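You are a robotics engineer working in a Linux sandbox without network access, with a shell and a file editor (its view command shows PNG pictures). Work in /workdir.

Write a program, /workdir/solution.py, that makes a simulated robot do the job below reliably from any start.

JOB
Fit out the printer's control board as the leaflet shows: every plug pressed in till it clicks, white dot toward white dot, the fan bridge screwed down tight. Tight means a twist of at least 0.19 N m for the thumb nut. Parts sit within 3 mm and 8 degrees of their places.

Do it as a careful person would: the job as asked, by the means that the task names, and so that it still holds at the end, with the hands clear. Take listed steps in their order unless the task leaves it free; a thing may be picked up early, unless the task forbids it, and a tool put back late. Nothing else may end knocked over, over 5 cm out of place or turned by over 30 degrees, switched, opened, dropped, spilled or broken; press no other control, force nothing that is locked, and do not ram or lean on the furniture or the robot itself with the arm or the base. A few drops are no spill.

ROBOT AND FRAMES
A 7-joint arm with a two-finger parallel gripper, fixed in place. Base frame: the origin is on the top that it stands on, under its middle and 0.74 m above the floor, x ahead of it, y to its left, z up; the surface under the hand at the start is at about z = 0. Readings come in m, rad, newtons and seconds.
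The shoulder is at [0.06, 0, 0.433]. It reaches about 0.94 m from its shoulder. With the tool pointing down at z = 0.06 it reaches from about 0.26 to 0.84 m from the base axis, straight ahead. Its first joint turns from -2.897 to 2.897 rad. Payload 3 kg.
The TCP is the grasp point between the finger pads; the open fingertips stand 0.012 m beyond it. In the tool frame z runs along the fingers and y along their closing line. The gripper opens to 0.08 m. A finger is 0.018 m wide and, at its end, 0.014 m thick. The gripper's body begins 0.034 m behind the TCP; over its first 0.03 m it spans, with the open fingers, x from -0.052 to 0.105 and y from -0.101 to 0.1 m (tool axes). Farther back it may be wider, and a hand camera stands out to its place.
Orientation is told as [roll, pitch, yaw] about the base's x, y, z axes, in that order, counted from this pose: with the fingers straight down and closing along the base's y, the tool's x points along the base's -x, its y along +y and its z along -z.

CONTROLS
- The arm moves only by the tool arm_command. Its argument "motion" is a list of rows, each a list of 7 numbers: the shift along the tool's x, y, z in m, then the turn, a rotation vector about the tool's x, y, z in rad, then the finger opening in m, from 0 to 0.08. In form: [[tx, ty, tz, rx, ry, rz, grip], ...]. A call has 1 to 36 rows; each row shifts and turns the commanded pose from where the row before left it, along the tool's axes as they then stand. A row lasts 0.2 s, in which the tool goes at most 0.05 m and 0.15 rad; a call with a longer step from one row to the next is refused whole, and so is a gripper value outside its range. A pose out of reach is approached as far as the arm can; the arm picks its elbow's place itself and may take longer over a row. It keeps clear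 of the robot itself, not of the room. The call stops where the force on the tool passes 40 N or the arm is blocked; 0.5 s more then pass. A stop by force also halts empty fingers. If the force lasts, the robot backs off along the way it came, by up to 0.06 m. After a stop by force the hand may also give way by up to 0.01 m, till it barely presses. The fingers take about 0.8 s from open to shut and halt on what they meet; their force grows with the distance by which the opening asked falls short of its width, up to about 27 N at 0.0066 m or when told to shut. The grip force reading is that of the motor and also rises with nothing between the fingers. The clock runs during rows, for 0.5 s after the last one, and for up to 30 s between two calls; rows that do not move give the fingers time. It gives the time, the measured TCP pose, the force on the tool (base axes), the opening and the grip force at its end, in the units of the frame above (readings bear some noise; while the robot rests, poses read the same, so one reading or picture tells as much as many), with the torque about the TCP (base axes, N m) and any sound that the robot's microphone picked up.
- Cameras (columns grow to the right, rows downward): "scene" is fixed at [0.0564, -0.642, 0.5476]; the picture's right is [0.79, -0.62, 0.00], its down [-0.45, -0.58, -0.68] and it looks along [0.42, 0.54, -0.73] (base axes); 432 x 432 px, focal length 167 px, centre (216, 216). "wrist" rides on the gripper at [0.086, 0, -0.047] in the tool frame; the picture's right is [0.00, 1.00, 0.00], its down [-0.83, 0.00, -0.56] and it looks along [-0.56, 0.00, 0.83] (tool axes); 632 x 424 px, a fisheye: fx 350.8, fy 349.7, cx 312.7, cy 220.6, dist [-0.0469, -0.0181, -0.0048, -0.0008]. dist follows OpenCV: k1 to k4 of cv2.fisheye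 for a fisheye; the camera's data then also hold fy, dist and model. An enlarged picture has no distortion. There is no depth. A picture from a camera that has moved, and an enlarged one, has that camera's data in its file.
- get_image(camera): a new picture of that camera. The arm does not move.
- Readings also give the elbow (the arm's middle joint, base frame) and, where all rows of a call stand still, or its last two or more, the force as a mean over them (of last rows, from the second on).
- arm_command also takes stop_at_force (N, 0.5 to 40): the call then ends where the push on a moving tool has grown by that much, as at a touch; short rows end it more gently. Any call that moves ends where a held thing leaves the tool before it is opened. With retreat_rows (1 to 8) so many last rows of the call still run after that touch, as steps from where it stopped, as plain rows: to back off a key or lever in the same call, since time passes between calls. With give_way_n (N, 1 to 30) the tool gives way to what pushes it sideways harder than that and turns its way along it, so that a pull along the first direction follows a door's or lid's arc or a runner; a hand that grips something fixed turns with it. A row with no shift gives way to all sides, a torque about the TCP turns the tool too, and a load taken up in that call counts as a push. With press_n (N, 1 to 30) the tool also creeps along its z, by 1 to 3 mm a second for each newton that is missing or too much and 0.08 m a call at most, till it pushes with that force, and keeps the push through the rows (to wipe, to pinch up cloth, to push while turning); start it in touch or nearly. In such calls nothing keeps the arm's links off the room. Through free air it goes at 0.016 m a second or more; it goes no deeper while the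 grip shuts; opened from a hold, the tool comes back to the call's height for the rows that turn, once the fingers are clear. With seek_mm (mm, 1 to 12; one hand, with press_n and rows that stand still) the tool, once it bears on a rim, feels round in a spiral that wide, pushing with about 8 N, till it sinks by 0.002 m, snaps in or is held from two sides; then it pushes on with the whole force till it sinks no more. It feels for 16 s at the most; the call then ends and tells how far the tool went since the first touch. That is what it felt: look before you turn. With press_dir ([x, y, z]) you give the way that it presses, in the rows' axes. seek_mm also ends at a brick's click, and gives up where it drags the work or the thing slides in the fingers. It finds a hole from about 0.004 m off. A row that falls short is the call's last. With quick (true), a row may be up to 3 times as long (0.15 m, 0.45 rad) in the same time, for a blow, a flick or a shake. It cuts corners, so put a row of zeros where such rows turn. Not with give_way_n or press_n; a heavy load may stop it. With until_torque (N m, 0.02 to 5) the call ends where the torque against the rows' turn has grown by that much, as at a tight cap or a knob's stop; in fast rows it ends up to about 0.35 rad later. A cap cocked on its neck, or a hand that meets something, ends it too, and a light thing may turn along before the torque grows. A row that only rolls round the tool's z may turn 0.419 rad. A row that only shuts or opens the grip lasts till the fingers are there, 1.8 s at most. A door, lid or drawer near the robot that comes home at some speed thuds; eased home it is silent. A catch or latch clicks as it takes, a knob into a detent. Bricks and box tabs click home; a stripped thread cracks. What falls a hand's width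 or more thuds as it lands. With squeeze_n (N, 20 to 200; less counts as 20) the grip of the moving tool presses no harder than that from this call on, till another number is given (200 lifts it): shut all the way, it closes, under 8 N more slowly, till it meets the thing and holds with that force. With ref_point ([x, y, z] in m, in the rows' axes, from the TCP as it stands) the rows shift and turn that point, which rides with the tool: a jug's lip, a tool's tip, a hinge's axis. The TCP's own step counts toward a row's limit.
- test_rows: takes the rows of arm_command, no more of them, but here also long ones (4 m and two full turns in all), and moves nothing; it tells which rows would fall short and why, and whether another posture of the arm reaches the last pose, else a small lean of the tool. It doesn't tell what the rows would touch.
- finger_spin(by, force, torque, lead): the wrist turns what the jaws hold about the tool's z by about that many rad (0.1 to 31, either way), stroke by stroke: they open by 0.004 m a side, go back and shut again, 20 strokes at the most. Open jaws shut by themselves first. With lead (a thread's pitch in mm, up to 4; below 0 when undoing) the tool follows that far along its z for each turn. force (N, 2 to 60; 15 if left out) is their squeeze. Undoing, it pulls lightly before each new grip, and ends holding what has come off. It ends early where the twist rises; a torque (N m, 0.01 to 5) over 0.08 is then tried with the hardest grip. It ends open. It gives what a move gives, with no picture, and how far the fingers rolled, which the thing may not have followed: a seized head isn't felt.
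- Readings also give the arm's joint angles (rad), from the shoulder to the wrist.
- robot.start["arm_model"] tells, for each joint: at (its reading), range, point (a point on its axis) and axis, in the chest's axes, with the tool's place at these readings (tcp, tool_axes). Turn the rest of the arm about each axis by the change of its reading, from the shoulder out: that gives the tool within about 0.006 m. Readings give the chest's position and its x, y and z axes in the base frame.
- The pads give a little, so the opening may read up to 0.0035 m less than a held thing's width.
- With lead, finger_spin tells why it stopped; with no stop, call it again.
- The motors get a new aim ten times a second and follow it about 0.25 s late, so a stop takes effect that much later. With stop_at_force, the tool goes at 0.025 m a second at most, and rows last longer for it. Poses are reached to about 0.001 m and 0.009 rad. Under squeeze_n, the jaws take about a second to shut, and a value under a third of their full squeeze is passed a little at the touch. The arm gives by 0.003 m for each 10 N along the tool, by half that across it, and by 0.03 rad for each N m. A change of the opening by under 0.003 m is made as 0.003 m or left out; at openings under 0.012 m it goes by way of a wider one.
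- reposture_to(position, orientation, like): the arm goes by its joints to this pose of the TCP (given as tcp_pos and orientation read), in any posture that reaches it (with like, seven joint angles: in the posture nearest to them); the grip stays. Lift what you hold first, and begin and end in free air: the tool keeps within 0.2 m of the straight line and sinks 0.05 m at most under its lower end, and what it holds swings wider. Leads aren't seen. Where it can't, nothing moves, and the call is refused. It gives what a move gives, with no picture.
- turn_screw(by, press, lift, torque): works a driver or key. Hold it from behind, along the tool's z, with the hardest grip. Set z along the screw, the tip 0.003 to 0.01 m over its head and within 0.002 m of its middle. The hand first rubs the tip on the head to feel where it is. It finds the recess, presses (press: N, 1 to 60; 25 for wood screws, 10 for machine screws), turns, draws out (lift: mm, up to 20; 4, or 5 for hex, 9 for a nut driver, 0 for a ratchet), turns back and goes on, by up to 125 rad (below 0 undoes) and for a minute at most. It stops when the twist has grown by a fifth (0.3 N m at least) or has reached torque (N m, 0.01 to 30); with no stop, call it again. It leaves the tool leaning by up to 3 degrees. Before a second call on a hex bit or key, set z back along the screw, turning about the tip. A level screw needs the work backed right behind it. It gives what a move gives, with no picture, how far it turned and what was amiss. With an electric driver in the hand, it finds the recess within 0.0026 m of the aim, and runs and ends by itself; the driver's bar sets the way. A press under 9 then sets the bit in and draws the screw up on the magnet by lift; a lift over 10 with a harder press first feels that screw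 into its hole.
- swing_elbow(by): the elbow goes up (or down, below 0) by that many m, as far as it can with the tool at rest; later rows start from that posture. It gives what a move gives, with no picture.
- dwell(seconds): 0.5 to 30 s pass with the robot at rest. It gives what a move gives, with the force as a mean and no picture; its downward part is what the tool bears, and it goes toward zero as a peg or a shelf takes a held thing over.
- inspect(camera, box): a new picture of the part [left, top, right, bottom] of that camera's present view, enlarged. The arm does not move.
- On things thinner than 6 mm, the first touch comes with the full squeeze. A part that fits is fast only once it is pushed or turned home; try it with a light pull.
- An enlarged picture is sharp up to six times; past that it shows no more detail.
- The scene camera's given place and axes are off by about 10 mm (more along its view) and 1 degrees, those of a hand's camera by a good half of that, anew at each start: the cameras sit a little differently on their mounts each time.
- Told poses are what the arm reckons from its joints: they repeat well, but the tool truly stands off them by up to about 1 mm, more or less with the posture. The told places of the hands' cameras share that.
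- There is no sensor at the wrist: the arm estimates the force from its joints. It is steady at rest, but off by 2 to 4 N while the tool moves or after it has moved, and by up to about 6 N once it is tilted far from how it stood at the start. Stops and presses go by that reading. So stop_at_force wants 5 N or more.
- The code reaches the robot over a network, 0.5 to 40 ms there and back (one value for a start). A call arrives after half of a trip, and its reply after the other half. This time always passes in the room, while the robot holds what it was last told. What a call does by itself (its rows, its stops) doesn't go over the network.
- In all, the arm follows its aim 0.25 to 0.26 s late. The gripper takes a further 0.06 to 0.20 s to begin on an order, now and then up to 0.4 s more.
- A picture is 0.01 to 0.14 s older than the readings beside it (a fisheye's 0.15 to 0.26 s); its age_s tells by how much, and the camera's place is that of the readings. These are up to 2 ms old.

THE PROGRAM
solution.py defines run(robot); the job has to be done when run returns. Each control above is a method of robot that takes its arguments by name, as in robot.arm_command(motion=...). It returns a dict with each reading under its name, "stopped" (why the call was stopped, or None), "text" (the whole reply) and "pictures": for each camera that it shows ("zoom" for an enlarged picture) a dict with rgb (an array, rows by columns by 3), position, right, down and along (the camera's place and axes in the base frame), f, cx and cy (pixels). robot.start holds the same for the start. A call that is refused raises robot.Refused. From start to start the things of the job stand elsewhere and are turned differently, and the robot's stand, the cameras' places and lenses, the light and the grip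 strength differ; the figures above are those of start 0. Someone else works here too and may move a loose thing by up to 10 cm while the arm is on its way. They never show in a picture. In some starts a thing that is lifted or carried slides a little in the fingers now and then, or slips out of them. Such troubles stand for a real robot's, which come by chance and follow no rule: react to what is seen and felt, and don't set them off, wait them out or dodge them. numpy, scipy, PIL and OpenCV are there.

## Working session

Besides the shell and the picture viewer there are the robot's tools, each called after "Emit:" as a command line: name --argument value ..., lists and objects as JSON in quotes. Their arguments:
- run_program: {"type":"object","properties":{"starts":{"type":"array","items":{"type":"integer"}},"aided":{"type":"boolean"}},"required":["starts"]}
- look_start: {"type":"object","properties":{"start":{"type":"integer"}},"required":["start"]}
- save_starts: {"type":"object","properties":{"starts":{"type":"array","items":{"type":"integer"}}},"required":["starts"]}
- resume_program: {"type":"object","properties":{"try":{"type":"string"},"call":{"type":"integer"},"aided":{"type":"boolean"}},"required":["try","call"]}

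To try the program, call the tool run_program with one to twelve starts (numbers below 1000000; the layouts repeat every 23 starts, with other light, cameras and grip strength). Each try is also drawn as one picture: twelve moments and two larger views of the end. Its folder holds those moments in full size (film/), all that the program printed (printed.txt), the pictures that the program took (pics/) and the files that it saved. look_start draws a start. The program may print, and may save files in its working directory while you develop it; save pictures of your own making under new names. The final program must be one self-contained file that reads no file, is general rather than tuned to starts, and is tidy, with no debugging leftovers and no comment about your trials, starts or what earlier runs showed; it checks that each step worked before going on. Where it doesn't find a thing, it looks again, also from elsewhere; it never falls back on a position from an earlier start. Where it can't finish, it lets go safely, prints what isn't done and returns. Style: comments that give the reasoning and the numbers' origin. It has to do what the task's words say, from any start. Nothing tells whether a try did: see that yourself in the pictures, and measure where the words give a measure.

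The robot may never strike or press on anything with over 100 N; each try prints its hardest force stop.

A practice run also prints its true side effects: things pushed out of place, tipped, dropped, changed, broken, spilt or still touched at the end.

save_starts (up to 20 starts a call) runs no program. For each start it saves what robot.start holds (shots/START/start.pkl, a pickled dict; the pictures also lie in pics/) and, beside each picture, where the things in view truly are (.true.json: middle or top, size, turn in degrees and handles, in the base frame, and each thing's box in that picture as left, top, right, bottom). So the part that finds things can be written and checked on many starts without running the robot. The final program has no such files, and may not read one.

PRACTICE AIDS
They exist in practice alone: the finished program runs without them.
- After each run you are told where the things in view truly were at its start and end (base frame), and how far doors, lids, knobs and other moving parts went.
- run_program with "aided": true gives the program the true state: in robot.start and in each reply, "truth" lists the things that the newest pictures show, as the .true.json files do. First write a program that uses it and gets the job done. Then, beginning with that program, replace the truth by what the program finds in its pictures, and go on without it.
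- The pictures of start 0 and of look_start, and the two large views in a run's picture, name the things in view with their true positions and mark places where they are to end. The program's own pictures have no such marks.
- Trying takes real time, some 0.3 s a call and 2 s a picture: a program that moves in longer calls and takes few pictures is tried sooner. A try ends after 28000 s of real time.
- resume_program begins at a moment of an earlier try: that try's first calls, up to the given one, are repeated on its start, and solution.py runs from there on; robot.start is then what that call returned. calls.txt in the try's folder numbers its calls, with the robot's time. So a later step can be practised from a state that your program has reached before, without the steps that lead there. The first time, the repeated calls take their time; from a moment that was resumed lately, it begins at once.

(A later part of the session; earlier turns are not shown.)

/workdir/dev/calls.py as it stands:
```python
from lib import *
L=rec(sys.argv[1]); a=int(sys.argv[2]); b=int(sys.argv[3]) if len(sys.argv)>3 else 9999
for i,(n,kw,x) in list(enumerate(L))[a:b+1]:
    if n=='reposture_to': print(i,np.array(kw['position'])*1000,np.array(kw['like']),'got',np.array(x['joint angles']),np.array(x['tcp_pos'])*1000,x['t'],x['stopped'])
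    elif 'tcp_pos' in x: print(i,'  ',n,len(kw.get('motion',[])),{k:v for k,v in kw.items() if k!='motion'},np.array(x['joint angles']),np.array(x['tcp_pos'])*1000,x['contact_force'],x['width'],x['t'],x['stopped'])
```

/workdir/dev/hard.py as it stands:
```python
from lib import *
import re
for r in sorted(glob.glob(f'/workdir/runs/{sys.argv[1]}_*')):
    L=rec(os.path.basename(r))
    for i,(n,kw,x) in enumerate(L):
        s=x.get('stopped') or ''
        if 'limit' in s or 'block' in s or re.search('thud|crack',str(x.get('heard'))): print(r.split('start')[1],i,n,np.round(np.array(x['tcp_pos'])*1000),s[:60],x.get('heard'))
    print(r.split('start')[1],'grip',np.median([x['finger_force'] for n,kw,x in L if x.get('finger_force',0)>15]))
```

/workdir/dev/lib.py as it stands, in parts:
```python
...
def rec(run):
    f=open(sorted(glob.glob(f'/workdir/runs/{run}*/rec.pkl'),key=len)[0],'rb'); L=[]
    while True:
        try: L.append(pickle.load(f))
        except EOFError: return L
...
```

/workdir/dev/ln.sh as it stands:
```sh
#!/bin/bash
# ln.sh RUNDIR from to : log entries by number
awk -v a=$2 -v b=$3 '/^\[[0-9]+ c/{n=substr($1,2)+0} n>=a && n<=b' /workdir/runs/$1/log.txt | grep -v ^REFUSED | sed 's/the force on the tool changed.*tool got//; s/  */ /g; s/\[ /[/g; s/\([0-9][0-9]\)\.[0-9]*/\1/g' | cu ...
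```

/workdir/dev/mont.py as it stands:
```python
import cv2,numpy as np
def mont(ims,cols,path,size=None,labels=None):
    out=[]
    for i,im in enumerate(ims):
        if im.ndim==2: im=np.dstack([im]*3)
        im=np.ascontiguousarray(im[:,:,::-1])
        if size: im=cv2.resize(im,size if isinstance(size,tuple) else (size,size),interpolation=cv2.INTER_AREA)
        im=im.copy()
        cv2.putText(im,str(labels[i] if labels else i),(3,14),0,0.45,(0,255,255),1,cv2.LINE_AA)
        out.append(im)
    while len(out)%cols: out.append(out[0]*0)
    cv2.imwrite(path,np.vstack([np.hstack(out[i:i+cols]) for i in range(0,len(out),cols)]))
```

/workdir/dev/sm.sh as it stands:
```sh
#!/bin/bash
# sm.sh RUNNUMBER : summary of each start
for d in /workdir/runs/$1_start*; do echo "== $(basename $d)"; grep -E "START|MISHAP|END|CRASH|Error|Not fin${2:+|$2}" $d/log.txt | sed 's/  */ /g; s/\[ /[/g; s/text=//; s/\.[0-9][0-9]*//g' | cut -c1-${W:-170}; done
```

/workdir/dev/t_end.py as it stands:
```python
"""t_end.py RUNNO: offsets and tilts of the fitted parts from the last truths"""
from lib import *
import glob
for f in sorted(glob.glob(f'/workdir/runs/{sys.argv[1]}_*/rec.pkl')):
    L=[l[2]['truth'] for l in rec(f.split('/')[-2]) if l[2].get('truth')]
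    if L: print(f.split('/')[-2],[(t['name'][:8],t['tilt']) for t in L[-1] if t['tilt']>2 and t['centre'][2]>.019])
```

Emit:
run_program --starts '[27,39,42,44,37,29]' --aided true

```text
start 27: the program ran to its end; ended at 1327 s after 788 calls; force stops 0; side effects: none; picture: runs/035_start27/film.png
truly, at the start (base frame, m): fan bridge middle [0.405, -0.234, 0.007], turned -45.0 degrees; white spacer middle [0.242, -0.07, 0.017], turned 125.0 degrees; white spacer middle [0.626, -0.411, 0.017], turned 58.0 degrees; blue motor driver middle [0.408, 0.109, 0.008], turned -177.0 degrees; blue motor driver middle [0.519, 0.007, 0.008], turned 7.0 degrees; blue motor driver middle [0.281, -0.301, 0.008], turned -85.0 degrees; blue motor driver middle [0.471, 0.074, 0.008], turned 38.0 degrees; gold motor driver middle [0.192, -0.128, 0.008], turned 132.0 degrees; green terminal plug middle [0.348, -0.36, 0.008], turned -157.0 degrees; green terminal plug middle [0.503, -0.566, 0.008], turned 26.0 degrees; green terminal plug middle [0.571, -0.355, 0.008], turned 22.0 degrees; red fuse middle [0.668, -0.463, 0.003], turned -159.0 degrees; yellow fuse middle [0.543, -0.313, 0.003], turned 46.0 degrees; orange relay middle [0.379, 0.066, 0.009], turned -48.0 degrees; wireless module middle [0.781, -0.365, 0.026], turned -44.0 degrees; teal firmware stick middle [0.714, -0.398, 0.027], turned -44.0 degrees
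truly, at the end (base frame, m): fan bridge middle [0.52, -0.117, 0.052], turned -45.0 degrees; blue motor driver middle [0.52, -0.117, 0.023], turned -45.0 degrees; blue motor driver middle [0.474, -0.071, 0.023], turned -45.0 degrees; green terminal plug middle [0.402, -0.105, 0.022], turned -46.0 degrees; green terminal plug middle [0.438, -0.141, 0.022], turned -45.0 degrees; green terminal plug middle [0.42, -0.123, 0.022], turned -45.0 degrees; red fuse middle [0.458, -0.161, 0.021], turned -45.0 degrees; yellow fuse middle [0.474, -0.177, 0.021], turned -45.0 degrees; orange relay middle [0.494, -0.196, 0.023], turned -45.0 degrees; wireless module middle [0.515, -0.218, 0.031], turned -45.0 degrees; teal firmware stick middle [0.533, -0.236, 0.032], turned -45.0 degrees; thumb nut middle [0.452, -0.049, 0.056], turned -90.0 degrees; thumb nut middle [0.588, -0.184, 0.056], turned -92.0 degrees; leaflet middle [0.759, -0.004, 0.133], turned -39.0 degrees; driver holder middle [0.29, 0.021, 0.006], turned -45.0 degrees; plug holder middle [0.706, -0.341, 0.006], turned -44.0 degrees

start 39: the program ran to its end; ended at 1369 s after 818 calls; force stops 0; side effects: none; picture: runs/035_start39/film.png
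truly, at the start (base frame, m): fan bridge middle [0.426, 0.192, 0.007], turned -132.0 degrees; white spacer middle [0.52, 0.344, 0.017], turned -34.0 degrees; white spacer middle [0.302, 0.021, 0.017], turned 132.0 degrees; blue motor driver middle [0.431, 0.397, 0.008], turned 128.0 degrees; blue motor driver middle [0.661, 0.282, 0.014], turned 121.0 degrees; blue motor driver middle [0.556, 0.281, 0.012], turned -152.0 degrees; blue motor driver middle [0.617, 0.216, 0.01], turned -144.0 degrees; gold motor driver middle [0.373, 0.269, 0.008], turned 154.0 degrees; green terminal plug middle [0.263, 0.134, 0.008], turned 39.0 degrees; green terminal plug middle [0.4, -0.06, 0.014], turned 79.0 degrees; red fuse middle [0.251, 0.062, 0.003], turned 173.0 degrees; yellow fuse middle [0.332, -0.149, 0.009], turned -62.0 degrees; orange relay middle [0.341, 0.303, 0.009], turned -73.0 degrees; thumb nut middle [0.725, 0.038, 0.007], turned -124.0 degrees; driver holder middle [0.654, 0.326, 0.006], turned -135.0 degrees
truly, at the end (base frame, m): fan bridge middle [0.52, 0.046, 0.052], turned -135.0 degrees; blue motor driver middle [0.52, 0.046, 0.023], turned -135.0 degrees; blue motor driver middle [0.565, 0.091, 0.023], turned -135.0 degrees; green terminal plug middle [0.513, 0.146, 0.022], turned -135.0 degrees; green terminal plug middle [0.495, 0.127, 0.022], turned -136.0 degrees; green terminal plug middle [0.532, 0.164, 0.022], turned -136.0 degrees; red fuse middle [0.475, 0.108, 0.021], turned 45.0 degrees; yellow fuse middle [0.46, 0.092, 0.021], turned -136.0 degrees; orange relay middle [0.44, 0.072, 0.023], turned -135.0 degrees; wireless module middle [0.419, 0.051, 0.031], turned -135.0 degrees; teal firmware stick middle [0.4, 0.033, 0.032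], turned 45.0 degrees; thumb nut middle [0.588, 0.114, 0.056], turned -113.0 degrees; thumb nut middle [0.452, -0.022, 0.056], turned 91.0 degrees; leaflet middle [0.605, -0.207, 0.133], turned -143.0 degrees; plug holder middle [0.335, -0.125, 0.006], turned -135.0 degrees; driver holder middle [0.654, 0.326, 0.006], turned -135.0 degrees

start 42: the program ran to its end; ended at 1334 s after 804 calls; force stops 0; side effects: none; picture: runs/035_start42/film.png
truly, at the start (base frame, m): fan bridge middle [0.512, 0.019, 0.007], turned 0.0 degrees; white spacer middle [0.688, -0.028, 0.017], turned -4.0 degrees; white spacer middle [0.476, -0.09, 0.017], turned -59.0 degrees; blue motor driver middle [0.444, 0.25, 0.012], turned 168.0 degrees; blue motor driver middle [0.528, -0.061, 0.008], turned -26.0 degrees; blue motor driver middle [0.302, -0.026, 0.008], turned -144.0 degrees; gold motor driver middle [0.407, 0.288, 0.008], turned 178.0 degrees; green terminal plug middle [0.364, 0.081, 0.01], turned -163.0 degrees; green terminal plug middle [0.612, -0.1, 0.008], turned 178.0 degrees; green terminal plug middle [0.554, 0.071, 0.012], turned 176.0 degrees; red fuse middle [0.805, -0.042, 0.003], turned -13.0 degrees; yellow fuse middle [0.83, 0.23, 0.003], turned -51.0 degrees; orange relay middle [0.336, -0.071, 0.009], turned 0.0 degrees; wireless module middle [0.815, 0.15, 0.026], turned -3.0 degrees; teal firmware stick middle [0.786, 0.081, 0.027], turned -3.0 degrees; thumb nut middle [0.398, -0.083, 0.007], turned -78.0 degrees
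truly, at the end (base frame, m): fan bridge middle [0.501, 0.185, 0.052], turned 0.0 degrees; blue motor driver middle [0.436, 0.185, 0.023], turned 0.0 degrees; blue motor driver middle [0.5, 0.185, 0.023], turned 1.0 degrees; green terminal plug middle [0.408, 0.11, 0.022], turned -1.0 degrees; green terminal plug middle [0.46, 0.11, 0.022], turned 1.0 degrees; green terminal plug middle [0.434, 0.11, 0.022], turned -1.0 degrees; red fuse middle [0.488, 0.11, 0.021], turned 0.0 degrees; yellow fuse middle [0.51, 0.11, 0.022], turned 0.0 degrees; orange relay middle [0.538, 0.11, 0.023], turned 0.0 degrees; wireless module middle [0.569, 0.11, 0.031], turned 1.0 degrees; teal firmware stick middle [0.594, 0.11, 0.032], turned -180.0 degrees; thumb nut middle [0.404, 0.185, 0.056], turned -39.0 degrees; thumb nut middle [0.596, 0.185, 0.056], turned -111.0 degrees; leaflet middle [0.446, 0.431, 0.133], turned 4.0 degrees; plug holder middle [0.743, 0.118, 0.006], turned -3.0 degrees; driver holder middle [0.24, 0.12, 0.006], turned 0.0 degrees

start 44: the program ran to its end; ended at 1738 s after 1013 calls; force stops 0; side effects: none; picture: runs/035_start44/film.png
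truly, at the start (base frame, m): fan bridge middle [0.1, -0.452, 0.007], turned -93.0 degrees; white spacer middle [0.399, -0.093, 0.017], turned -131.0 degrees; white spacer middle [0.028, -0.585, 0.017], turned -168.0 degrees; blue motor driver middle [0.396, -0.307, 0.008], turned -59.0 degrees; blue motor driver middle [0.038, -0.306, 0.008], turned 64.0 degrees; blue motor driver middle [0.131, -0.289, 0.008], turned 56.0 degrees; blue motor driver middle [-0.021, -0.316, 0.008], turned 171.0 degrees; gold motor driver middle [0.204, -0.273, 0.008], turned -99.0 degrees; green terminal plug middle [0.085, -0.694, 0.008], turned -145.0 degrees; green terminal plug middle [0.029, -0.759, 0.008], turned 12.0 degrees; green terminal plug middle [0.28, -0.66, 0.014], turned 97.0 degrees; red fuse middle [0.166, -0.456, 0.007], turned 1.0 degrees; yellow fuse middle [0.323, -0.669, 0.003], turned -17.0 degrees; orange relay middle [0.362, -0.403, 0.009], turned -94.0 degrees; wireless module middle [0.24, -0.82, 0.026], turned -98.0 degrees; teal firmware stick middle [0.174, -0.786, 0.027], turned -98.0 degrees
truly, at the end (base frame, m): fan bridge middle [0.285, -0.45, 0.052], turned -90.0 degrees; blue motor driver middle [0.285, -0.386, 0.023], turned -90.0 degrees; blue motor driver middle [0.285, -0.45, 0.023], turned -90.0 degrees; green terminal plug middle [0.21, -0.384, 0.022], turned -90.0 degrees; green terminal plug middle [0.21, -0.41, 0.022], turned -90.0 degrees; green terminal plug middle [0.21, -0.358, 0.022], turned -90.0 degrees; red fuse middle [0.21, -0.438, 0.021], turned 90.0 degrees; yellow fuse middle [0.21, -0.46, 0.021], turned -90.0 degrees; orange relay middle [0.21, -0.488, 0.023], turned -90.0 degrees; wireless module middle [0.21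, -0.52, 0.031], turned -90.0 degrees; teal firmware stick middle [0.21, -0.544, 0.032], turned 90.0 degrees; thumb nut middle [0.285, -0.354, 0.056], turned -134.0 degrees; thumb nut middle [0.285, -0.546, 0.056], turned -6.0 degrees; leaflet middle [0.536, -0.423, 0.133], turned -92.0 degrees; driver holder middle [0.226, -0.159, 0.006], turned -86.0 degrees; plug holder middle [0.215, -0.745, 0.006], turned -98.0 degrees

start 37: the program ran to its end; ended at 1379 s after 958 calls; force stops 0; side effects: none; picture: runs/035_start37/film.png
truly, at the start (base frame, m): fan bridge middle [0.292, 0.169, 0.007], turned 26.0 degrees; white spacer middle [0.67, 0.105, 0.017], turned -138.0 degrees; white spacer middle [0.223, -0.273, 0.017], turned 42.0 degrees; blue motor driver middle [0.716, 0.125, 0.008], turned -80.0 degrees; blue motor driver middle [0.84, 0.154, 0.008], turned -139.0 degrees; blue motor driver middle [0.632, 0.323, 0.014], turned -14.0 degrees; blue motor driver middle [0.528, 0.24, 0.008], turned -91.0 degrees; gold motor driver middle [0.398, 0.354, 0.008], turned -92.0 degrees; green terminal plug middle [0.265, -0.062, 0.014], turned -146.0 degrees; green terminal plug middle [0.164, 0.041, 0.008], turned -67.0 degrees; green terminal plug middle [0.324, 0.064, 0.008], turned 109.0 degrees; red fuse middle [0.442, -0.049, 0.007], turned -137.0 degrees; yellow fuse middle [0.345, -0.246, 0.003], turned 134.0 degrees; orange relay middle [0.454, 0.226, 0.009], turned 21.0 degrees; wireless module middle [0.265, -0.166, 0.026], turned -135.0 degrees; teal firmware stick middle [0.233, -0.099, 0.027], turned -135.0 degrees
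truly, at the end (base frame, m): fan bridge middle [0.52, 0.046, 0.052], turned -135.0 degrees; blue motor driver middle [0.52, 0.046, 0.023], turned -135.0 degrees; blue motor driver middle [0.565, 0.091, 0.023], turned -135.0 degrees; green terminal plug middle [0.513, 0.146, 0.022], turned -135.0 degrees; green terminal plug middle [0.495, 0.127, 0.022], turned -135.0 degrees; green terminal plug middle [0.532, 0.164, 0.022], turned -134.0 degrees; red fuse middle [0.475, 0.108, 0.022], turned -135.0 degrees; yellow fuse middle [0.46, 0.092, 0.021], turned -133.0 degrees; orange relay middle [0.44, 0.072, 0.023], turned -135.0 degrees; wireless module middle [0.419, 0.051, 0.031], turned -136.0 degrees; teal firmware stick middle [0.4, 0.032, 0.032], turned 45.0 degrees; thumb nut middle [0.588, 0.114, 0.056], turned -127.0 degrees; thumb nut middle [0.452, -0.022, 0.062], turned -37.0 degrees; leaflet middle [0.7, -0.109, 0.133], turned -136.0 degrees; plug holder middle [0.29, -0.092, 0.006], turned -135.0 degrees; driver holder middle [0.675, 0.304, 0.006], turned -148.0 degrees

start 29: the program ran to its end; ended at 1610 s after 996 calls; force stops 0; side effects: none; picture: runs/035_start29/film.png
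truly, at the start (base frame, m): fan bridge middle [0.344, 0.092, 0.007], turned -86.0 degrees; white spacer middle [0.467, 0.103, 0.017], turned -8.0 degrees; white spacer middle [0.603, 0.391, 0.017], turned -34.0 degrees; blue motor driver middle [0.191, 0.387, 0.008], turned 134.0 degrees; blue motor driver middle [-0.014, 0.324, 0.008], turned 161.0 degrees; blue motor driver middle [0.08, 0.368, 0.008], turned 177.0 degrees; blue motor driver middle [0.24, 0.159, 0.008], turned 148.0 degrees; gold motor driver middle [0.265, 0.238, 0.011], turned 144.0 degrees; green terminal plug middle [0.809, 0.186, 0.008], turned -10.0 degrees; green terminal plug middle [0.517, 0.159, 0.008], turned -170.0 degrees; green terminal plug middle [0.681, 0.157, 0.008], turned -86.0 degrees; red fuse middle [0.366, 0.385, 0.007], turned -84.0 degrees; yellow fuse middle [0.596, 0.116, 0.003], turned -119.0 degrees; orange relay middle [0.254, 0.316, 0.009], turned -174.0 degrees; wireless module middle [0.726, 0.297, 0.026], turned -5.0 degrees; teal firmware stick middle [0.696, 0.229, 0.027], turned -5.0 degrees
truly, at the end (base frame, m): fan bridge middle [0.399, 0.335, 0.053], turned 180.0 degrees; blue motor driver middle [0.4, 0.335, 0.023], turned 0.0 degrees; blue motor driver middle [0.432, 0.335, 0.023], turned 0.0 degrees; gold motor driver middle [0.464, 0.335, 0.023], turned 0.0 degrees; green terminal plug middle [0.36, 0.26, 0.022], turned 0.0 degrees; green terminal plug middle [0.308, 0.26, 0.022], turned 1.0 degrees; green terminal plug middle [0.334, 0.26, 0.022], turned -1.0 degrees; red fuse middle [0.388, 0.26, 0.022], turned 0.0 degrees; yellow fuse middle [0.41, 0.26, 0.021], turned -180.0 degrees; orange relay middle [0.438, 0.26, 0.023], turned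 0.0 degrees; wireless module middle [0.469, 0.26, 0.031], turned 0.0 degrees; teal firmware stick middle [0.494, 0.26, 0.032], turned 0.0 degrees; thumb nut middle [0.304, 0.335, 0.057], turned 130.0 degrees; thumb nut middle [0.496, 0.335, 0.056], turned 9.0 degrees; leaflet middle [0.403, 0.569, 0.133], turned 13.0 degrees; plug holder middle [0.654, 0.268, 0.006], turned -4.0 degrees
```

```bash
cd /workdir; dev/sm.sh 035; python dev/hard.py 035; cd dev; python t_end.py 035; tail -40 ../runs/035_start37/log.txt | cut -c1-220
```

```text
== 035_start27
[40 c52] START count=[4 1 3 1 1 1 1 1 2 1 2] t=48
END done 18 real 1471 cpu 72 calls 788
== 035_start29
[44 c55] START count=[4 1 3 1 1 1 1 1 2 1 2] t=41
[56 c78] MISHAP stopped in row 6: the held thing left the tool; the commanded pose is now the measured one at=[77 459. 87] t=84
[63 c90] MISHAP the fingers missed the blue driver at=[242. 157 16] t=101
[148 c255] MISHAP stopped in row 5: the held thing left the tool; the commanded pose is now the measured one at=[167 121 63] t=361
[257 c463] MISHAP stopped in row 6: the held thing left the tool; the commanded pose is now the measured one at=[518 158 85] t=675
[264 c476] MISHAP the held thing left the tool; the commanded pose is now the measured one at=[459. 209 85] t=695
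[351 c634] MISHAP the held thing left the tool; the commanded pose is now the measured one at=[554 158 91] t=934
END done 18 real 1700 cpu 107 calls 983
== 035_start37
[38 c47] START count=[4 1 3 1 1 1 1 1 2 1 2] t=39
[468 c789] MISHAP the fingers didn't get down to the thumb nut at=[451 -22 71. ] t=1226
[501 c844] MISHAP the thumb nut is nowhere to be seen at=[557 23 153] t=1277
[535 c897] MISHAP the thumb nut is nowhere to be seen at=[558. 22 153] t=1324
[568 c949] MISHAP the thumb nut is nowhere to be seen at=[557 22 152] t=1374
Not finished, as the thumb nut is nowhere to be seen. Not fitted: thumb nut
END done 17 real 1586 cpu 106 calls 955
== 035_start39
[34 c43] START count=[4 1 3 1 1 1 1 1 2 1 2] t=38
[91 c132] MISHAP the blue driver isn't where it was at=[653 293. 83] t=182
[271 c451] MISHAP the held thing left the tool; the commanded pose is now the measured one at=[409 330 89. ] t=669
END done 18 real 1507 cpu 85 calls 818
== 035_start42
[40 c58] START count=[4 1 3 1 1 1 1 1 2 1 2] t=55
END done 18 real 1457 cpu 72 calls 804
== 035_start44
[35 c48] START count=[4 1 3 1 1 1 1 1 2 1 2] t=44
[160 c275] MISHAP the held thing left the tool; the commanded pose is now the measured one at=[254 -536. 92] t=381
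[289 c503] MISHAP the fingers missed the red fuse at=[159 -457 19] t=727
[298 c521] MISHAP stopped in row 4: the held thing left the tool; the commanded pose is now the measured one at=[-15 -541 72] t=751
[384 c678] MISHAP the held thing left the tool; the commanded pose is now the measured one at=[240 -815 100] t=980
END done 18 real 1851 cpu 86 calls 1013
27 grip 33.0
29 grip 41.9
37 grip 28.0
39 grip 45.0
42 grip 26.0
44 grip 35.0
035_start27 [('red fuse', 4)]
035_start29 [('wireless', 3)]
035_start37 []
035_start39 [('green te', 3), ('yellow f', 3)]
035_start42 [('wireless', 3)]
035_start44 [('wireless', 6)]
[533 c896] examine green plug [500.7  96.7  19.2] up [-0.46  0.86  0.23] ratings=[0.56]
[534 c897] examine spacer [577.8  32.6  19.4] up [-0.01  0.02  1.  ] ratings=[0.49]
[535 c897] MISHAP  text=the thumb nut is nowhere to be seen at=[558.   22.4 153.3] t=1324.8
[536 c900] scan  blobs=['green [485. 142.] 520', 'green [554. 154.] 132', 'white [520. 181.] 118']
[537 c901] examine green plug [490.  132.2  22.3] up [ 0.39 -0.07  0.92] ratings=[0.89]
[538 c902] examine green plug ratings=[0.]
[539 c904] scan  blobs=['green [505. 166.] 293', 'white [483. 139.] 125', 'white [501. 157.] 127', 'white [519. 180.] 287', 'white [561. 139.] 249']
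[540 c905] examine green plug [514.9 149.5  23.5] up [-0.28  0.13  0.95] ratings=[0.77]
[541 c907] scan  blobs=[]
[542 c910] scan  blobs=[]
[543 c912] scan  blobs=['white [560. 138.] 113']
[544 c915] scan  blobs=['green [420.  -8.] 47', 'black [ 462. -563.] 146']
[545 c916] examine green plug [420.9 -11.6  24.9] up [-0.88 -0.46  0.12] ratings=[0.47]
[546 c917] examine gold driver ratings=[0.]
[547 c919] scan  blobs=['white [ 330. -135.] 330']
[548 c920] examine gold driver ratings=[0.]
[549 c922] scan  blobs=['white [479. 143.] 623', 'white [491. 108.] 143', 'white [554. 146.] 199', 'white [614.  97.] 143']
[550 c924] scan  blobs=['yellow [429. -65.] 125', 'green [484. 145.] 634', 'white [483. 137.] 144', 'white [520. 177.] 183', 'white [501. 152.] 151', 'white [471.  96.] 232', 'white [488. 112.] 228', 'white [521. 130.] 4
[551 c925] examine thumb nut [437.  -51.7  16.9] up [-0.24  0.49 -0.84] ratings=[0.87]
[552 c926] examine green plug [494.1 129.9  21.5] up [0.26 0.18 0.95] ratings=[0.86]
[553 c928] scan  blobs=['white [ 73. 235.] 183', 'white [422. 111.] 450']
[554 c929] examine spacer [ 62.5 234.9  20.2] up [0.03 0.   1.  ] ratings=[0.44]
[555 c930] examine gold driver ratings=[0.]
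[556 c932] scan  blobs=[]
[557 c934] scan  blobs=['white [647. 349.] 227', 'white [581. 149.] 399']
[558 c935] examine gold driver ratings=[0.]
[559 c936] examine gold driver ratings=[0.]
[560 c939] scan  blobs=['white [251. -54.] 293', 'white [379.  34.] 155', 'white [520.  -3.] 338']
[561 c940] examine spacer [266.  -46.4  22.3] up [-0.01  0.02  1.  ] ratings=[0.35]
[562 c942] scan  blobs=[]
[563 c945] scan  blobs=['yellow [400. -35.] 77', 'green [599.  76.] 56', 'green [489.  86.] 593', 'white [576.  50.] 363', 'white [459.  77.] 149']
[564 c946] examine thumb nut [411.6 -28.2  13.1] up [-0.18 -0.52  0.84] ratings=[0.95]
[565 c947] examine green plug [600.   82.4  23.3] up [ 0.48 -0.22 -0.85] ratings=[0.96]
[566 c948] examine green plug [503.8  95.9  22.2] up [-0.82 -0.5  -0.28] ratings=[0.57]
[567 c949] examine spacer [587.2  44.5  21.2] up [-0.19  0.04  0.98] ratings=[0.67]
[568 c949] MISHAP  text=the thumb nut is nowhere to be seen at=[557.9  22.8 152.3] t=1374.0
Not finished, as the thumb nut is nowhere to be seen. Not fitted: thumb nut
[569 c953] final 
AUDIT blue  [-33, 34, 13] 0 | blue  [31, 35, 13] 0 | blue  [-1, 35, 13] 0 | blue  [-65, 34, 13] 0 | fan b [-1, 35, 42] 0 | gold  [63, 34, 13] 0 | green [-67, -41, 12] 0 | green [-40, -41, 12] 0 | green [-93, -41, 12] 1 |
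END done 17 real 1586 cpu 106 calls 955
```

```bash
cd /workdir; W=230 dev/ln.sh 035_start37 445 472; cd dev; python calls.py 035_start37 770 792
```

```text
[445 c732] place thumb nut [588 112 64] up [0. -0.01 1. ] score=0.58 board=[0.38 -0.21 -0.34 -0.04 0.04 -0.01]
[446 c732] lineup off=[-0.05 0.03 0.02 -0.23 -0.17 0.32] lag=[-0.09 -0.1 -0.33 0.11 0.09 0.25]
[447 c733] enter left=1.08 off=[-0.91 0.52 1.08] force=[0.1 1.5 1.2] heard=
[448 c753] spin stopped=stopped in row 3: the torque grew by the amount asked; the commanded pose is now the measured one off=[-0.55 0.22 0.1 -0. 0. -0.36] heard= width=23
[449 c759] top off=[0.15 0.02 -0.43] force=[-0.5 0.2 0.3] heard=
[450 c760] DONE thumb nut t=1186
[451 c760] plan thumb nut purpose=fit cost=3.64 lean=0 width=24 opening=40 tcp=[-3.61 0. 18] up=[-0.05 -0. -1. ] d=[396 141]
[452 c764] refit thumb nut [200 214 7.4] up [0. 0. 1.] ratings=[1.35 1.35] dot=0 change=[-0.96 -0.12 0.34 -0.26 0.08 0.9 ] settle=-0.32
[453 c764] plan thumb nut purpose=fit cost=2.55 lean=0 width=24 opening=40 tcp=[-6. 0. 18] up=[0. -0. -1.] d=[3.24 35]
[454 c766] refit thumb nut [199 215 7.1] up [-0. -0. 1.] ratings=[1.32 1.38] dot=0 change=[-0.53 0.47 0.09 -0.18 -0.1 -71] settle=0.0
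[455 c766] plan thumb nut purpose=fit cost=3.38 lean=0 width=24 opening=40 tcp=[-6.61 0. 18] up=[-0.05 -0. -1. ] d=[0.51 4.27]
[456 c769] grip off=[0.31 0.02 -0.24] width=24 want=24 force=[0.6 0.6 1.2] ff=27
[457 c776] held thumb nut [451 -23 74] up [-0. -0. 1.] ratings=[1.48] change=[1.32 -0.11 0.42 0.3 0.39 0.01]
[458 c776] depth along=-0.83 across=1.05
[459 c779] held thumb nut [451 -23 72 ] up [0. -0. 1.] ratings=[1.44] change=[0.35 -0.23 -0.61 0.17 0.12 0.01]
[460 c779] depth along=-0.86 across=0.78
[461 c779] place thumb nut [451 -22 71] up [0. -0. 1.] score=0.58 board=[0.78 -0.19 -0.1 0. 0. 0.01]
[462 c779] lineup off=[0.87 -0.2 -0.59 -0.06 0.25 -0.23] lag=[0.25 0.19 -0.19 -0.18 0.07 -0.24]
[463 c781] held thumb nut [452 -23 65] up [0. -0.01 1. ] ratings=[1.41] change=[0.49 0.22 -0.05 0.35 -0.13 0.06]
[464 c781] depth along=-0.71 across=0.96
[465 c781] place thumb nut [452 -23 65 ] up [0. -0.01 1. ] score=0.59 board=[0.51 -0.58 -0.18 0.02 -0.01 0.03]
[466 c781] lineup off=[-0.15 -0.41 0.04 -0.18 0.47 0.23] lag=[-0.11 -0. -0.09 -0.15 0.17 0.1 ]
[467 c782] enter left=0.26 off=[-0.69 0.51 0.26] force=[0.2 1.4 1.1] heard=
[468 c789] MISHAP text=the fingers didn't get down to the thumb nut at=[451 -22 71 ] t=1226
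[469 c795] board score=0.5 step=[-0.9 0.03 0.01]
[470 c795] scan blobs=['white [483 138] 165', 'white [521 179] 223', 'white [500 156] 140', 'white [472 95] 188', 'white [507 123] 636', 'white [507 86] 272', 'white [560 138] 274']
[471 c797] scan blobs=['green [495 159] 366', 'white [482 138] 127', 'white [500 157] 131', 'white [521 181] 265', 'white [560 139] 266']
[472 c798] examine green plug [512 147 20] up [0.4 0.2 0.89] ratings=[0.89]
770    arm_command 6 {} [ 0.4   0.46  0.22  2.76 -1.74  0.1  -1.49] [204.4 219.1  86.5] [1.6, -0.5, -0.6] 0.0242 1205.4 None
771 [264.69 207.98  85.49] [ 0.26  0.47  0.2   2.73 -1.45  0.09 -1.48] got [ 0.25  0.47  0.21  2.74 -1.44  0.09 -1.5 ] [265.1 207.7  86.2] 1206.5 None
772 [326.88 177.52  84.76] [ 0.12  0.47  0.18  2.71 -1.16  0.07 -1.48] got [ 0.1   0.47  0.2   2.71 -1.19  0.07 -1.46] [327.4 177.4  84.9] 1207.8 None
773 [383.9  126.22  84.54] [-0.02  0.48  0.17  2.69 -0.88  0.06 -1.47] got [-0.04  0.48  0.18  2.69 -0.87  0.07 -1.48] [383.7 126.1  84.8] 1208.9 None
774 [427.8   55.63  85.  ] [-0.16  0.48  0.15  2.67 -0.59  0.04 -1.46] got [-0.16  0.48  0.14  2.66 -0.61  0.04 -1.44] [428.1  55.6  85.1] 1210.0 None
775 [451.5  -29.42  86.18] [-0.3   0.49  0.13  2.64 -0.3   0.03 -1.46] got [-0.31  0.49  0.13  2.64 -0.35  0.03 -1.42] [451.4 -29.5  85.9] 1211.3 None
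777    arm_command 1 {} [-0.34  0.48  0.15  2.64 -0.35  0.04 -1.43] [451.4 -29.3  86.7] [0.6, 0.4, 0.4] 0.0242 1212.1 None
778    arm_command 1 {'stop_at_force': 7.0} [-0.34  0.5   0.14  2.63 -0.35  0.03 -1.43] [451.2 -29.2  83.3] [1.2, 0.2, -0.4] 0.0242 1212.8 None
780    arm_command 2 {'stop_at_force': 7.0} [-0.32  0.52  0.13  2.62 -0.35  0.02 -1.42] [452.3 -29.3  76.8] [0.9, 0.0, 0.3] 0.0242 1213.9 None
782    arm_command 4 {'stop_at_force': 7.0} [-0.31  0.53  0.12  2.62 -0.35  0.02 -1.42] [451.4 -29.2  73.6] [0.2, 1.4, 1.1] 0.0242 1215.6 stopped in row 4: the force on the tool changed by as much as was asked; the commanded pose now lies on the row's line, as far along as the tool got
783    arm_command 11 {} [-0.17  0.52  0.11  2.63  0.21  0.02 -0.6 ] [446.7 -24.4  73. ] [-13.4, 14.3, 4.4] 0.0242 1218.5 None
784    arm_command 1 {} [-0.16  0.52  0.11  2.63  0.21  0.02 -0.6 ] [446.8 -24.3  73. ] [0.7, 0.4, -0.5] 0.033 1219.8 None
785    arm_command 1 {} [-0.16  0.48  0.1   2.64  0.21  0.04 -0.59] [451.9 -28.7  85.7] [0.5, 0.7, 0.4] 0.033 1220.5 None
786    arm_command 1 {} [-0.16  0.48  0.1   2.64  0.21  0.04 -0.59] [451.8 -28.8  85.6] [0.5, 0.8, 0.4] 0.033 1221.3 None
787 [451.51 -22.81  80.3 ] [-0.11  0.5  -0.    2.64 -0.22 -0.   -1.46] got [-0.11  0.5   0.    2.64 -0.23  0.01 -1.45] [451.6 -22.7  80.1] 1223.2 None
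788    arm_command 6 {} [-0.2   0.5   0.02  2.62 -0.53  0.02 -1.84] [451.6 -22.5  80.2] [0.4, -0.4, -0.1] 0.033 1224.9 None
789    arm_command 4 {'stop_at_force': 7.0} [-0.17  0.54 -0.    2.61 -0.54 -0.   -1.83] [451.4 -22.8  71. ] [0.6, -0.4, 1.4] 0.033 1226.4 stopped in row 4: the force on the tool changed by as much as was asked; the commanded pose now lies on the row's line, as far along as the tool got
790    arm_command 1 {} [-0.2   0.49  0.03  2.63 -0.53  0.03 -1.84] [450.9 -22.7  83.1] [1.0, -1.0, -0.3] 0.033 1227.2 None
791    arm_command 1 {} [-0.2   0.49  0.03  2.63 -0.53  0.03 -1.84] [451.  -22.7  83.1] [1.1, -1.1, -0.1] 0.0601 1228.3 None
792 [499.33 -51.78 139.3 ] [-0.09  0.4  -0.02  2.38 -0.07  0.62 -0.71] got [-0.09  0.4  -0.02  2.39 -0.07  0.62 -0.71] [499.  -51.8 139.6] 1230.7 None
```

```bash
cd /workdir; for s in 44 27 39; do echo == $s; grep -E "plugged|right|tap|top " runs/035_start$s/log.txt | sed 's/  */ /g' | cut -c1-200; done; cd dev; python - <<'E'
from lib import *
L=rec('035_start37')
for i in (753,787,788,789): print(i,np.degrees(L[i-1][2]['orientation']) if 'orientation' in L[i-1][2] else None, np.degrees(L[i][2].get('orientation',[0])))
E
```

```text
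== 44
[68 c108] plugged blue driver [ 284.6 -386.4 22.4] up [-0.04 0.01 1. ] ratings=[1.69] off=[-0.06 -0.19 -0.14] lean=2.29 true=[]
[93 c152] plugged blue driver [ 284.9 -416.3 23. ] up [0.05 0. 1. ] ratings=[1.62] off=[0.17 0.9 0.43] lean=2.66 true=[]
[118 c198] plugged blue driver [ 284.6 -448.7 23.3] up [0.04 0. 1. ] ratings=[1.62] off=[-0.14 0.58 0.74] lean=2.55 true=[]
[143 c240] plugged blue driver [ 284.3 -482.7 22.6] up [-0.04 0. 1. ] ratings=[1.53] off=[-0.48 -0.44 0.01] lean=2.3 true=[]
[194 c341] plugged gold driver [ 284.9 -512.8 23.2] up [0.04 0. 1. ] ratings=[1.56] off=[0.06 0.51 0.63] lean=2.51 true=[]
[226 c397] plugged green plug [ 209.9 -358.6 22.4] up [ 0. -0. 1.] ratings=[1.43] off=[ 0.19 -0.84 0.32] lean=0.31 true=[]
[251 c440] plugged green plug [ 209.8 -383.4 22.2] up [-0. 0.01 1. ] ratings=[1.2] off=[0.11 0.38 0.09] lean=0.37 true=[]
[283 c496] plugged green plug [ 209.6 -410.4 22. ] up [0. 0. 1.] ratings=[1.28] off=[-0.09 -0.64 -0.09] lean=0.33 true=[]
[317 c552] plugged red fuse [ 209.8 -438.4 22.9] up [0.05 0.01 1. ] ratings=[1.6] off=[-0.02 -0.08 2.25] lean=2.82 true=[3]
[318 c556] right off=[ 0.61 -0.69 -2.93] force=[-1.3 4.3 28.2] heard=snap width=18.1
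[319 c560] plugged red fuse [ 209.6 -438.4 20.4] up [ 0.02 -0. 1. ] ratings=[1.59] off=[-0.13 -0.43 -0.26] lean=1.26 true=[1]
[344 c604] plugged yellow fuse [ 209.4 -459.3 20.5] up [ 0.12 -0.01 0.99] ratings=[1.67] off=[-0.5 -0.65 -0.08] lean=6.89 true=[7]
[345 c608] right off=[ 0.3 0.01 -0.43] force=[4.1 2.9 9.2] heard=snap width=18.1
[346 c612] plugged yellow fuse [ 209.3 -460.3 20.9] up [-0. 0.01 1. ] ratings=[1.68] off=[-0.42 -0.49 0.28] lean=0.46 true=[1]
[378 c669] plugged relay [ 209.7 -487.8 22.6] up [0.01 0.01 1. ] ratings=[1.68] off=[-0.08 -0.15 -0.52] lean=0.6 true=[0]
[420 c744] plugged wireless module [ 209.7 -520.6 33.3] up [-0.09 -0.02 1. ] ratings=[1.55] off=[-0.45 -1. 2.27] lean=5.33 true=[6]
[421 c748] right off=[ 0.47 -3.09 -3.73] force=[ 0.2 2.7 27.8] heard=snap width=23.3
[422 c752] plugged wireless module [ 209.8 -519.9 32.1] up [ 0. -0. 1.] ratings=[1.41] off=[-0.11 -2.18 1.02] lean=0.36 true=[6]
[440 c777] plugged firmware stick [ 209.7 -545.2 32.4] up [-0.09 0. 1. ] ratings=[1.64] off=[-0.08 0.43 0.36] lean=4.89 true=[3]
[441 c781] right off=[-0.14 -0.59 0.07] force=[-0.7 1.6 11.7] heard=snap width=17.0
[442 c785] plugged firmware stick [ 209.2 -543.7 32.4] up [-0.01 0.01 1. ] ratings=[1.62] off=[-0.3 0.34 0.31] lean=1.1 true=[2]
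[516 c898] top off=[ 0.14 0.38 -0.29] force=[-0.8 -1.5 -0.1] heard=
[538 c948] top off=[-0.24 0.08 -0.09] force=[-1.2 -0.3 0.5] heard=
[540 c963] top off=[ 0.66 0.08 -0.09] force=[0. 0. 0.9] heard=
[542 c980] top off=[-0.34 -0.52 -0.09] force=[-0.9 -2.9 -0.1] heard=
[544 c1004] top off=[-0.04 -0.22 -0.09] force=[ 0.1 -1.2 0.2] heard=
== 27
[71 c108] plugged blue driver [475.7 -72.6 22.5] up [-0.03 0. 1. ] ratings=[1.69] off=[ 0.39 -0.25 -0.1 ] lean=1.84 true=[]
[103 c164] plugged blue driver [498.4 -94.8 22.4] up [-0.04 0.01 1. ] ratings=[1.43] off=[ 0.44 0.13 -0.23] lean=2.04 true=[]
[128 c209] plugged blue driver [ 520.9 -117.6 22.5] up [-0.04 0. 1. ] ratings=[1.42] off=[ 0.27 0.02 -0.11] lean=2.07 true=[]
[153 c250] plugged blue driver [ 543.3 -140.6 22. ] up [-0.04 0. 1. ] ratings=[1.4] off=[ 0.1 -0.43 -0.63] lean=2.04 true=[]
[187 c314] plugged gold driver [ 565.9 -162.8 22.6] up [-0.04 0.01 1. ] ratings=[1.32] off=[ 0.06 0.05 -0.02] lean=2.14 true=[]
[212 c354] plugged green plug [ 403.1 -105.2 22. ] up [0.01 0.01 1. ] ratings=[1.38] off=[ 1.03 0.06 -0.08] lean=0.55 true=[]
[237 c395] plugged green plug [ 420.6 -123.2 22.3] up [-0.03 0. 1. ] ratings=[1.18] off=[-0.22 0.75 0.16] lean=1.69 true=[]
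[262 c437] plugged green plug [ 439.3 -142.5 22.2] up [0.01 0.02 1. ] ratings=[1.28] off=[ 0.51 -0.37 0.09] lean=1.01 true=[]
[287 c479] plugged red fuse [ 459.5 -161.4 20.2] up [-0.06 -0.01 1. ] ratings=[1.6] off=[ 1.11 0.05 -0.45] lean=3.51 true=[4]
[307 c507] plugged yellow fuse [ 475. -177.1 20.3] up [-0.04 0. 1. ] ratings=[1.62] off=[ 0.94 -0.07 -0.39] lean=2.56 true=[2]
[332 c550] plugged relay [ 494.7 -197.1 22.6] up [0.01 0.01 1. ] ratings=[1.69] off=[ 0.68 0.06 -0.56] lean=0.64 true=[0]
[350 c578] plugged wireless module [ 515.8 -218.9 31.5] up [-0.03 -0. 1. ] ratings=[1.32] off=[-0.04 -0.08 0.38] lean=1.7 true=[2]
[368 c604] plugged firmware stick [ 534.4 -237. 32.2] up [-0.05 -0. 1. ] ratings=[1.57] off=[-0.2 0.45 -0. ] lean=2.85 true=[1]
[438 c714] top off=[ 0.28 0.2 -0.34] force=[ 0.6 -0.2 -1.3] heard=
[458 c765] top off=[-0.24 -0.4 -0.44] force=[0.4 1.1 1.3] heard=
[460 c780] top off=[ 0.06 -0.5 -0.54] force=[ 0.3 -0.1 -0.2] heard=
== 39
[60 c84] plugged blue driver [566.5 93.1 23.5] up [ 0.02 -0. 1. ] ratings=[1.6] off=[0.72 1.73 1.06] lean=1.12 true=[]
[85 c123] plugged blue driver [544.1 69.1 23.2] up [0.04 0. 1. ] ratings=[1.59] off=[0.79 0.13 0.72] lean=2.44 true=[]
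[117 c175] plugged blue driver [519.8 45.7 22.5] up [-0.04 0. 1. ] ratings=[1.35] off=[-0.24 -0.1 0.02] lean=2.06 true=[]
[142 c217] plugged blue driver [497. 23.1 22.3] up [-0.04 0. 1. ] ratings=[1.37] off=[-0.32 -0.12 -0.14] lean=2.07 true=[]
[167 c261] plugged gold driver [474.6 0.5 22.4] up [-0.03 0.01 1. ] ratings=[1.3] off=[-0.14 -0.13 -0.11] lean=1.98 true=[]
[192 c304] plugged green plug [532.4 163.8 22.1] up [-0.01 -0.01 1. ] ratings=[1.39] off=[ 0.02 -0.17 0.09] lean=0.78 true=[]
[224 c362] plugged green plug [513.3 145.6 22.1] up [0. 0. 1.] ratings=[1.2] off=[-0.76 -0.26 0.15] lean=0.28 true=[]
[258 c423] plugged green plug [494.7 126.7 22.2] up [-0.03 0. 1. ] ratings=[1.28] off=[-0.6 -0.45 0.23] lean=2.0 true=[]
[290 c481] plugged red fuse [476.2 107.3 20.1] up [-0.11 -0. 0.99] ratings=[1.59] off=[-0.37 -1.04 -0.39] lean=6.17 true=[6]
[291 c485] right off=[-0.24 0.71 0.47] force=[-4. -0.9 10. ] heard=snap width=18.2
[292 c489] plugged red fuse [474.9 107.8 19.9] up [-0.02 -0.01 1. ] ratings=[1.62] off=[-1.06 0. -0.59] lean=1.36 true=[0]
[315 c536] plugged yellow fuse [460.2 92.6 20.7] up [0.05 0. 1. ] ratings=[1.63] off=[-0.38 0.18 0.21] lean=2.84 true=[3]
[340 c576] plugged relay [440.4 72.4 22. ] up [0.01 0.01 1. ] ratings=[1.75] off=[-0.15 -0.07 -0.93] lean=0.86 true=[0]
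[358 c601] plugged wireless module [420.4 51.9 30.3] up [ 0.11 -0. 0.99] ratings=[1.47] off=[-0.39 -0.77 -0.6 ] lean=6.52 true=[6]
[359 c605] right off=[ 0.39 0.51 -0.33] force=[-2.3 -2.8 8.2] heard=snap width=23.1
[360 c609] plugged wireless module [419.1 50.8 30.9] up [ 0.01 -0.01 1. ] ratings=[1.42] off=[-0.37 -0.31 -0.06] lean=0.75 true=[1]
[378 c634] plugged firmware stick [400.8 32.6 32. ] up [ 0.03 -0. 1. ] ratings=[1.62] off=[ 0.42 0.33 -0.02] lean=1.71 true=[0]
[448 c744] top off=[-0.08 -0.03 -0.19] force=[-0.6 -1.2 0.3] heard=
[473 c810] top off=[-0.06 0.08 0.01] force=[-0.1 0.6 -0.1] heard=
753 [ 0.11  0.11 62.97] [ 0.11  0.11 60.22]
787 [ 3.09 -0.29 17.82] [ 0.23  0.   90.01]
788 [ 0.23  0.   90.01] [  0.17  -0.06 125.99]
789 [  0.17  -0.06 125.99] [  0.     0.   125.82]
```

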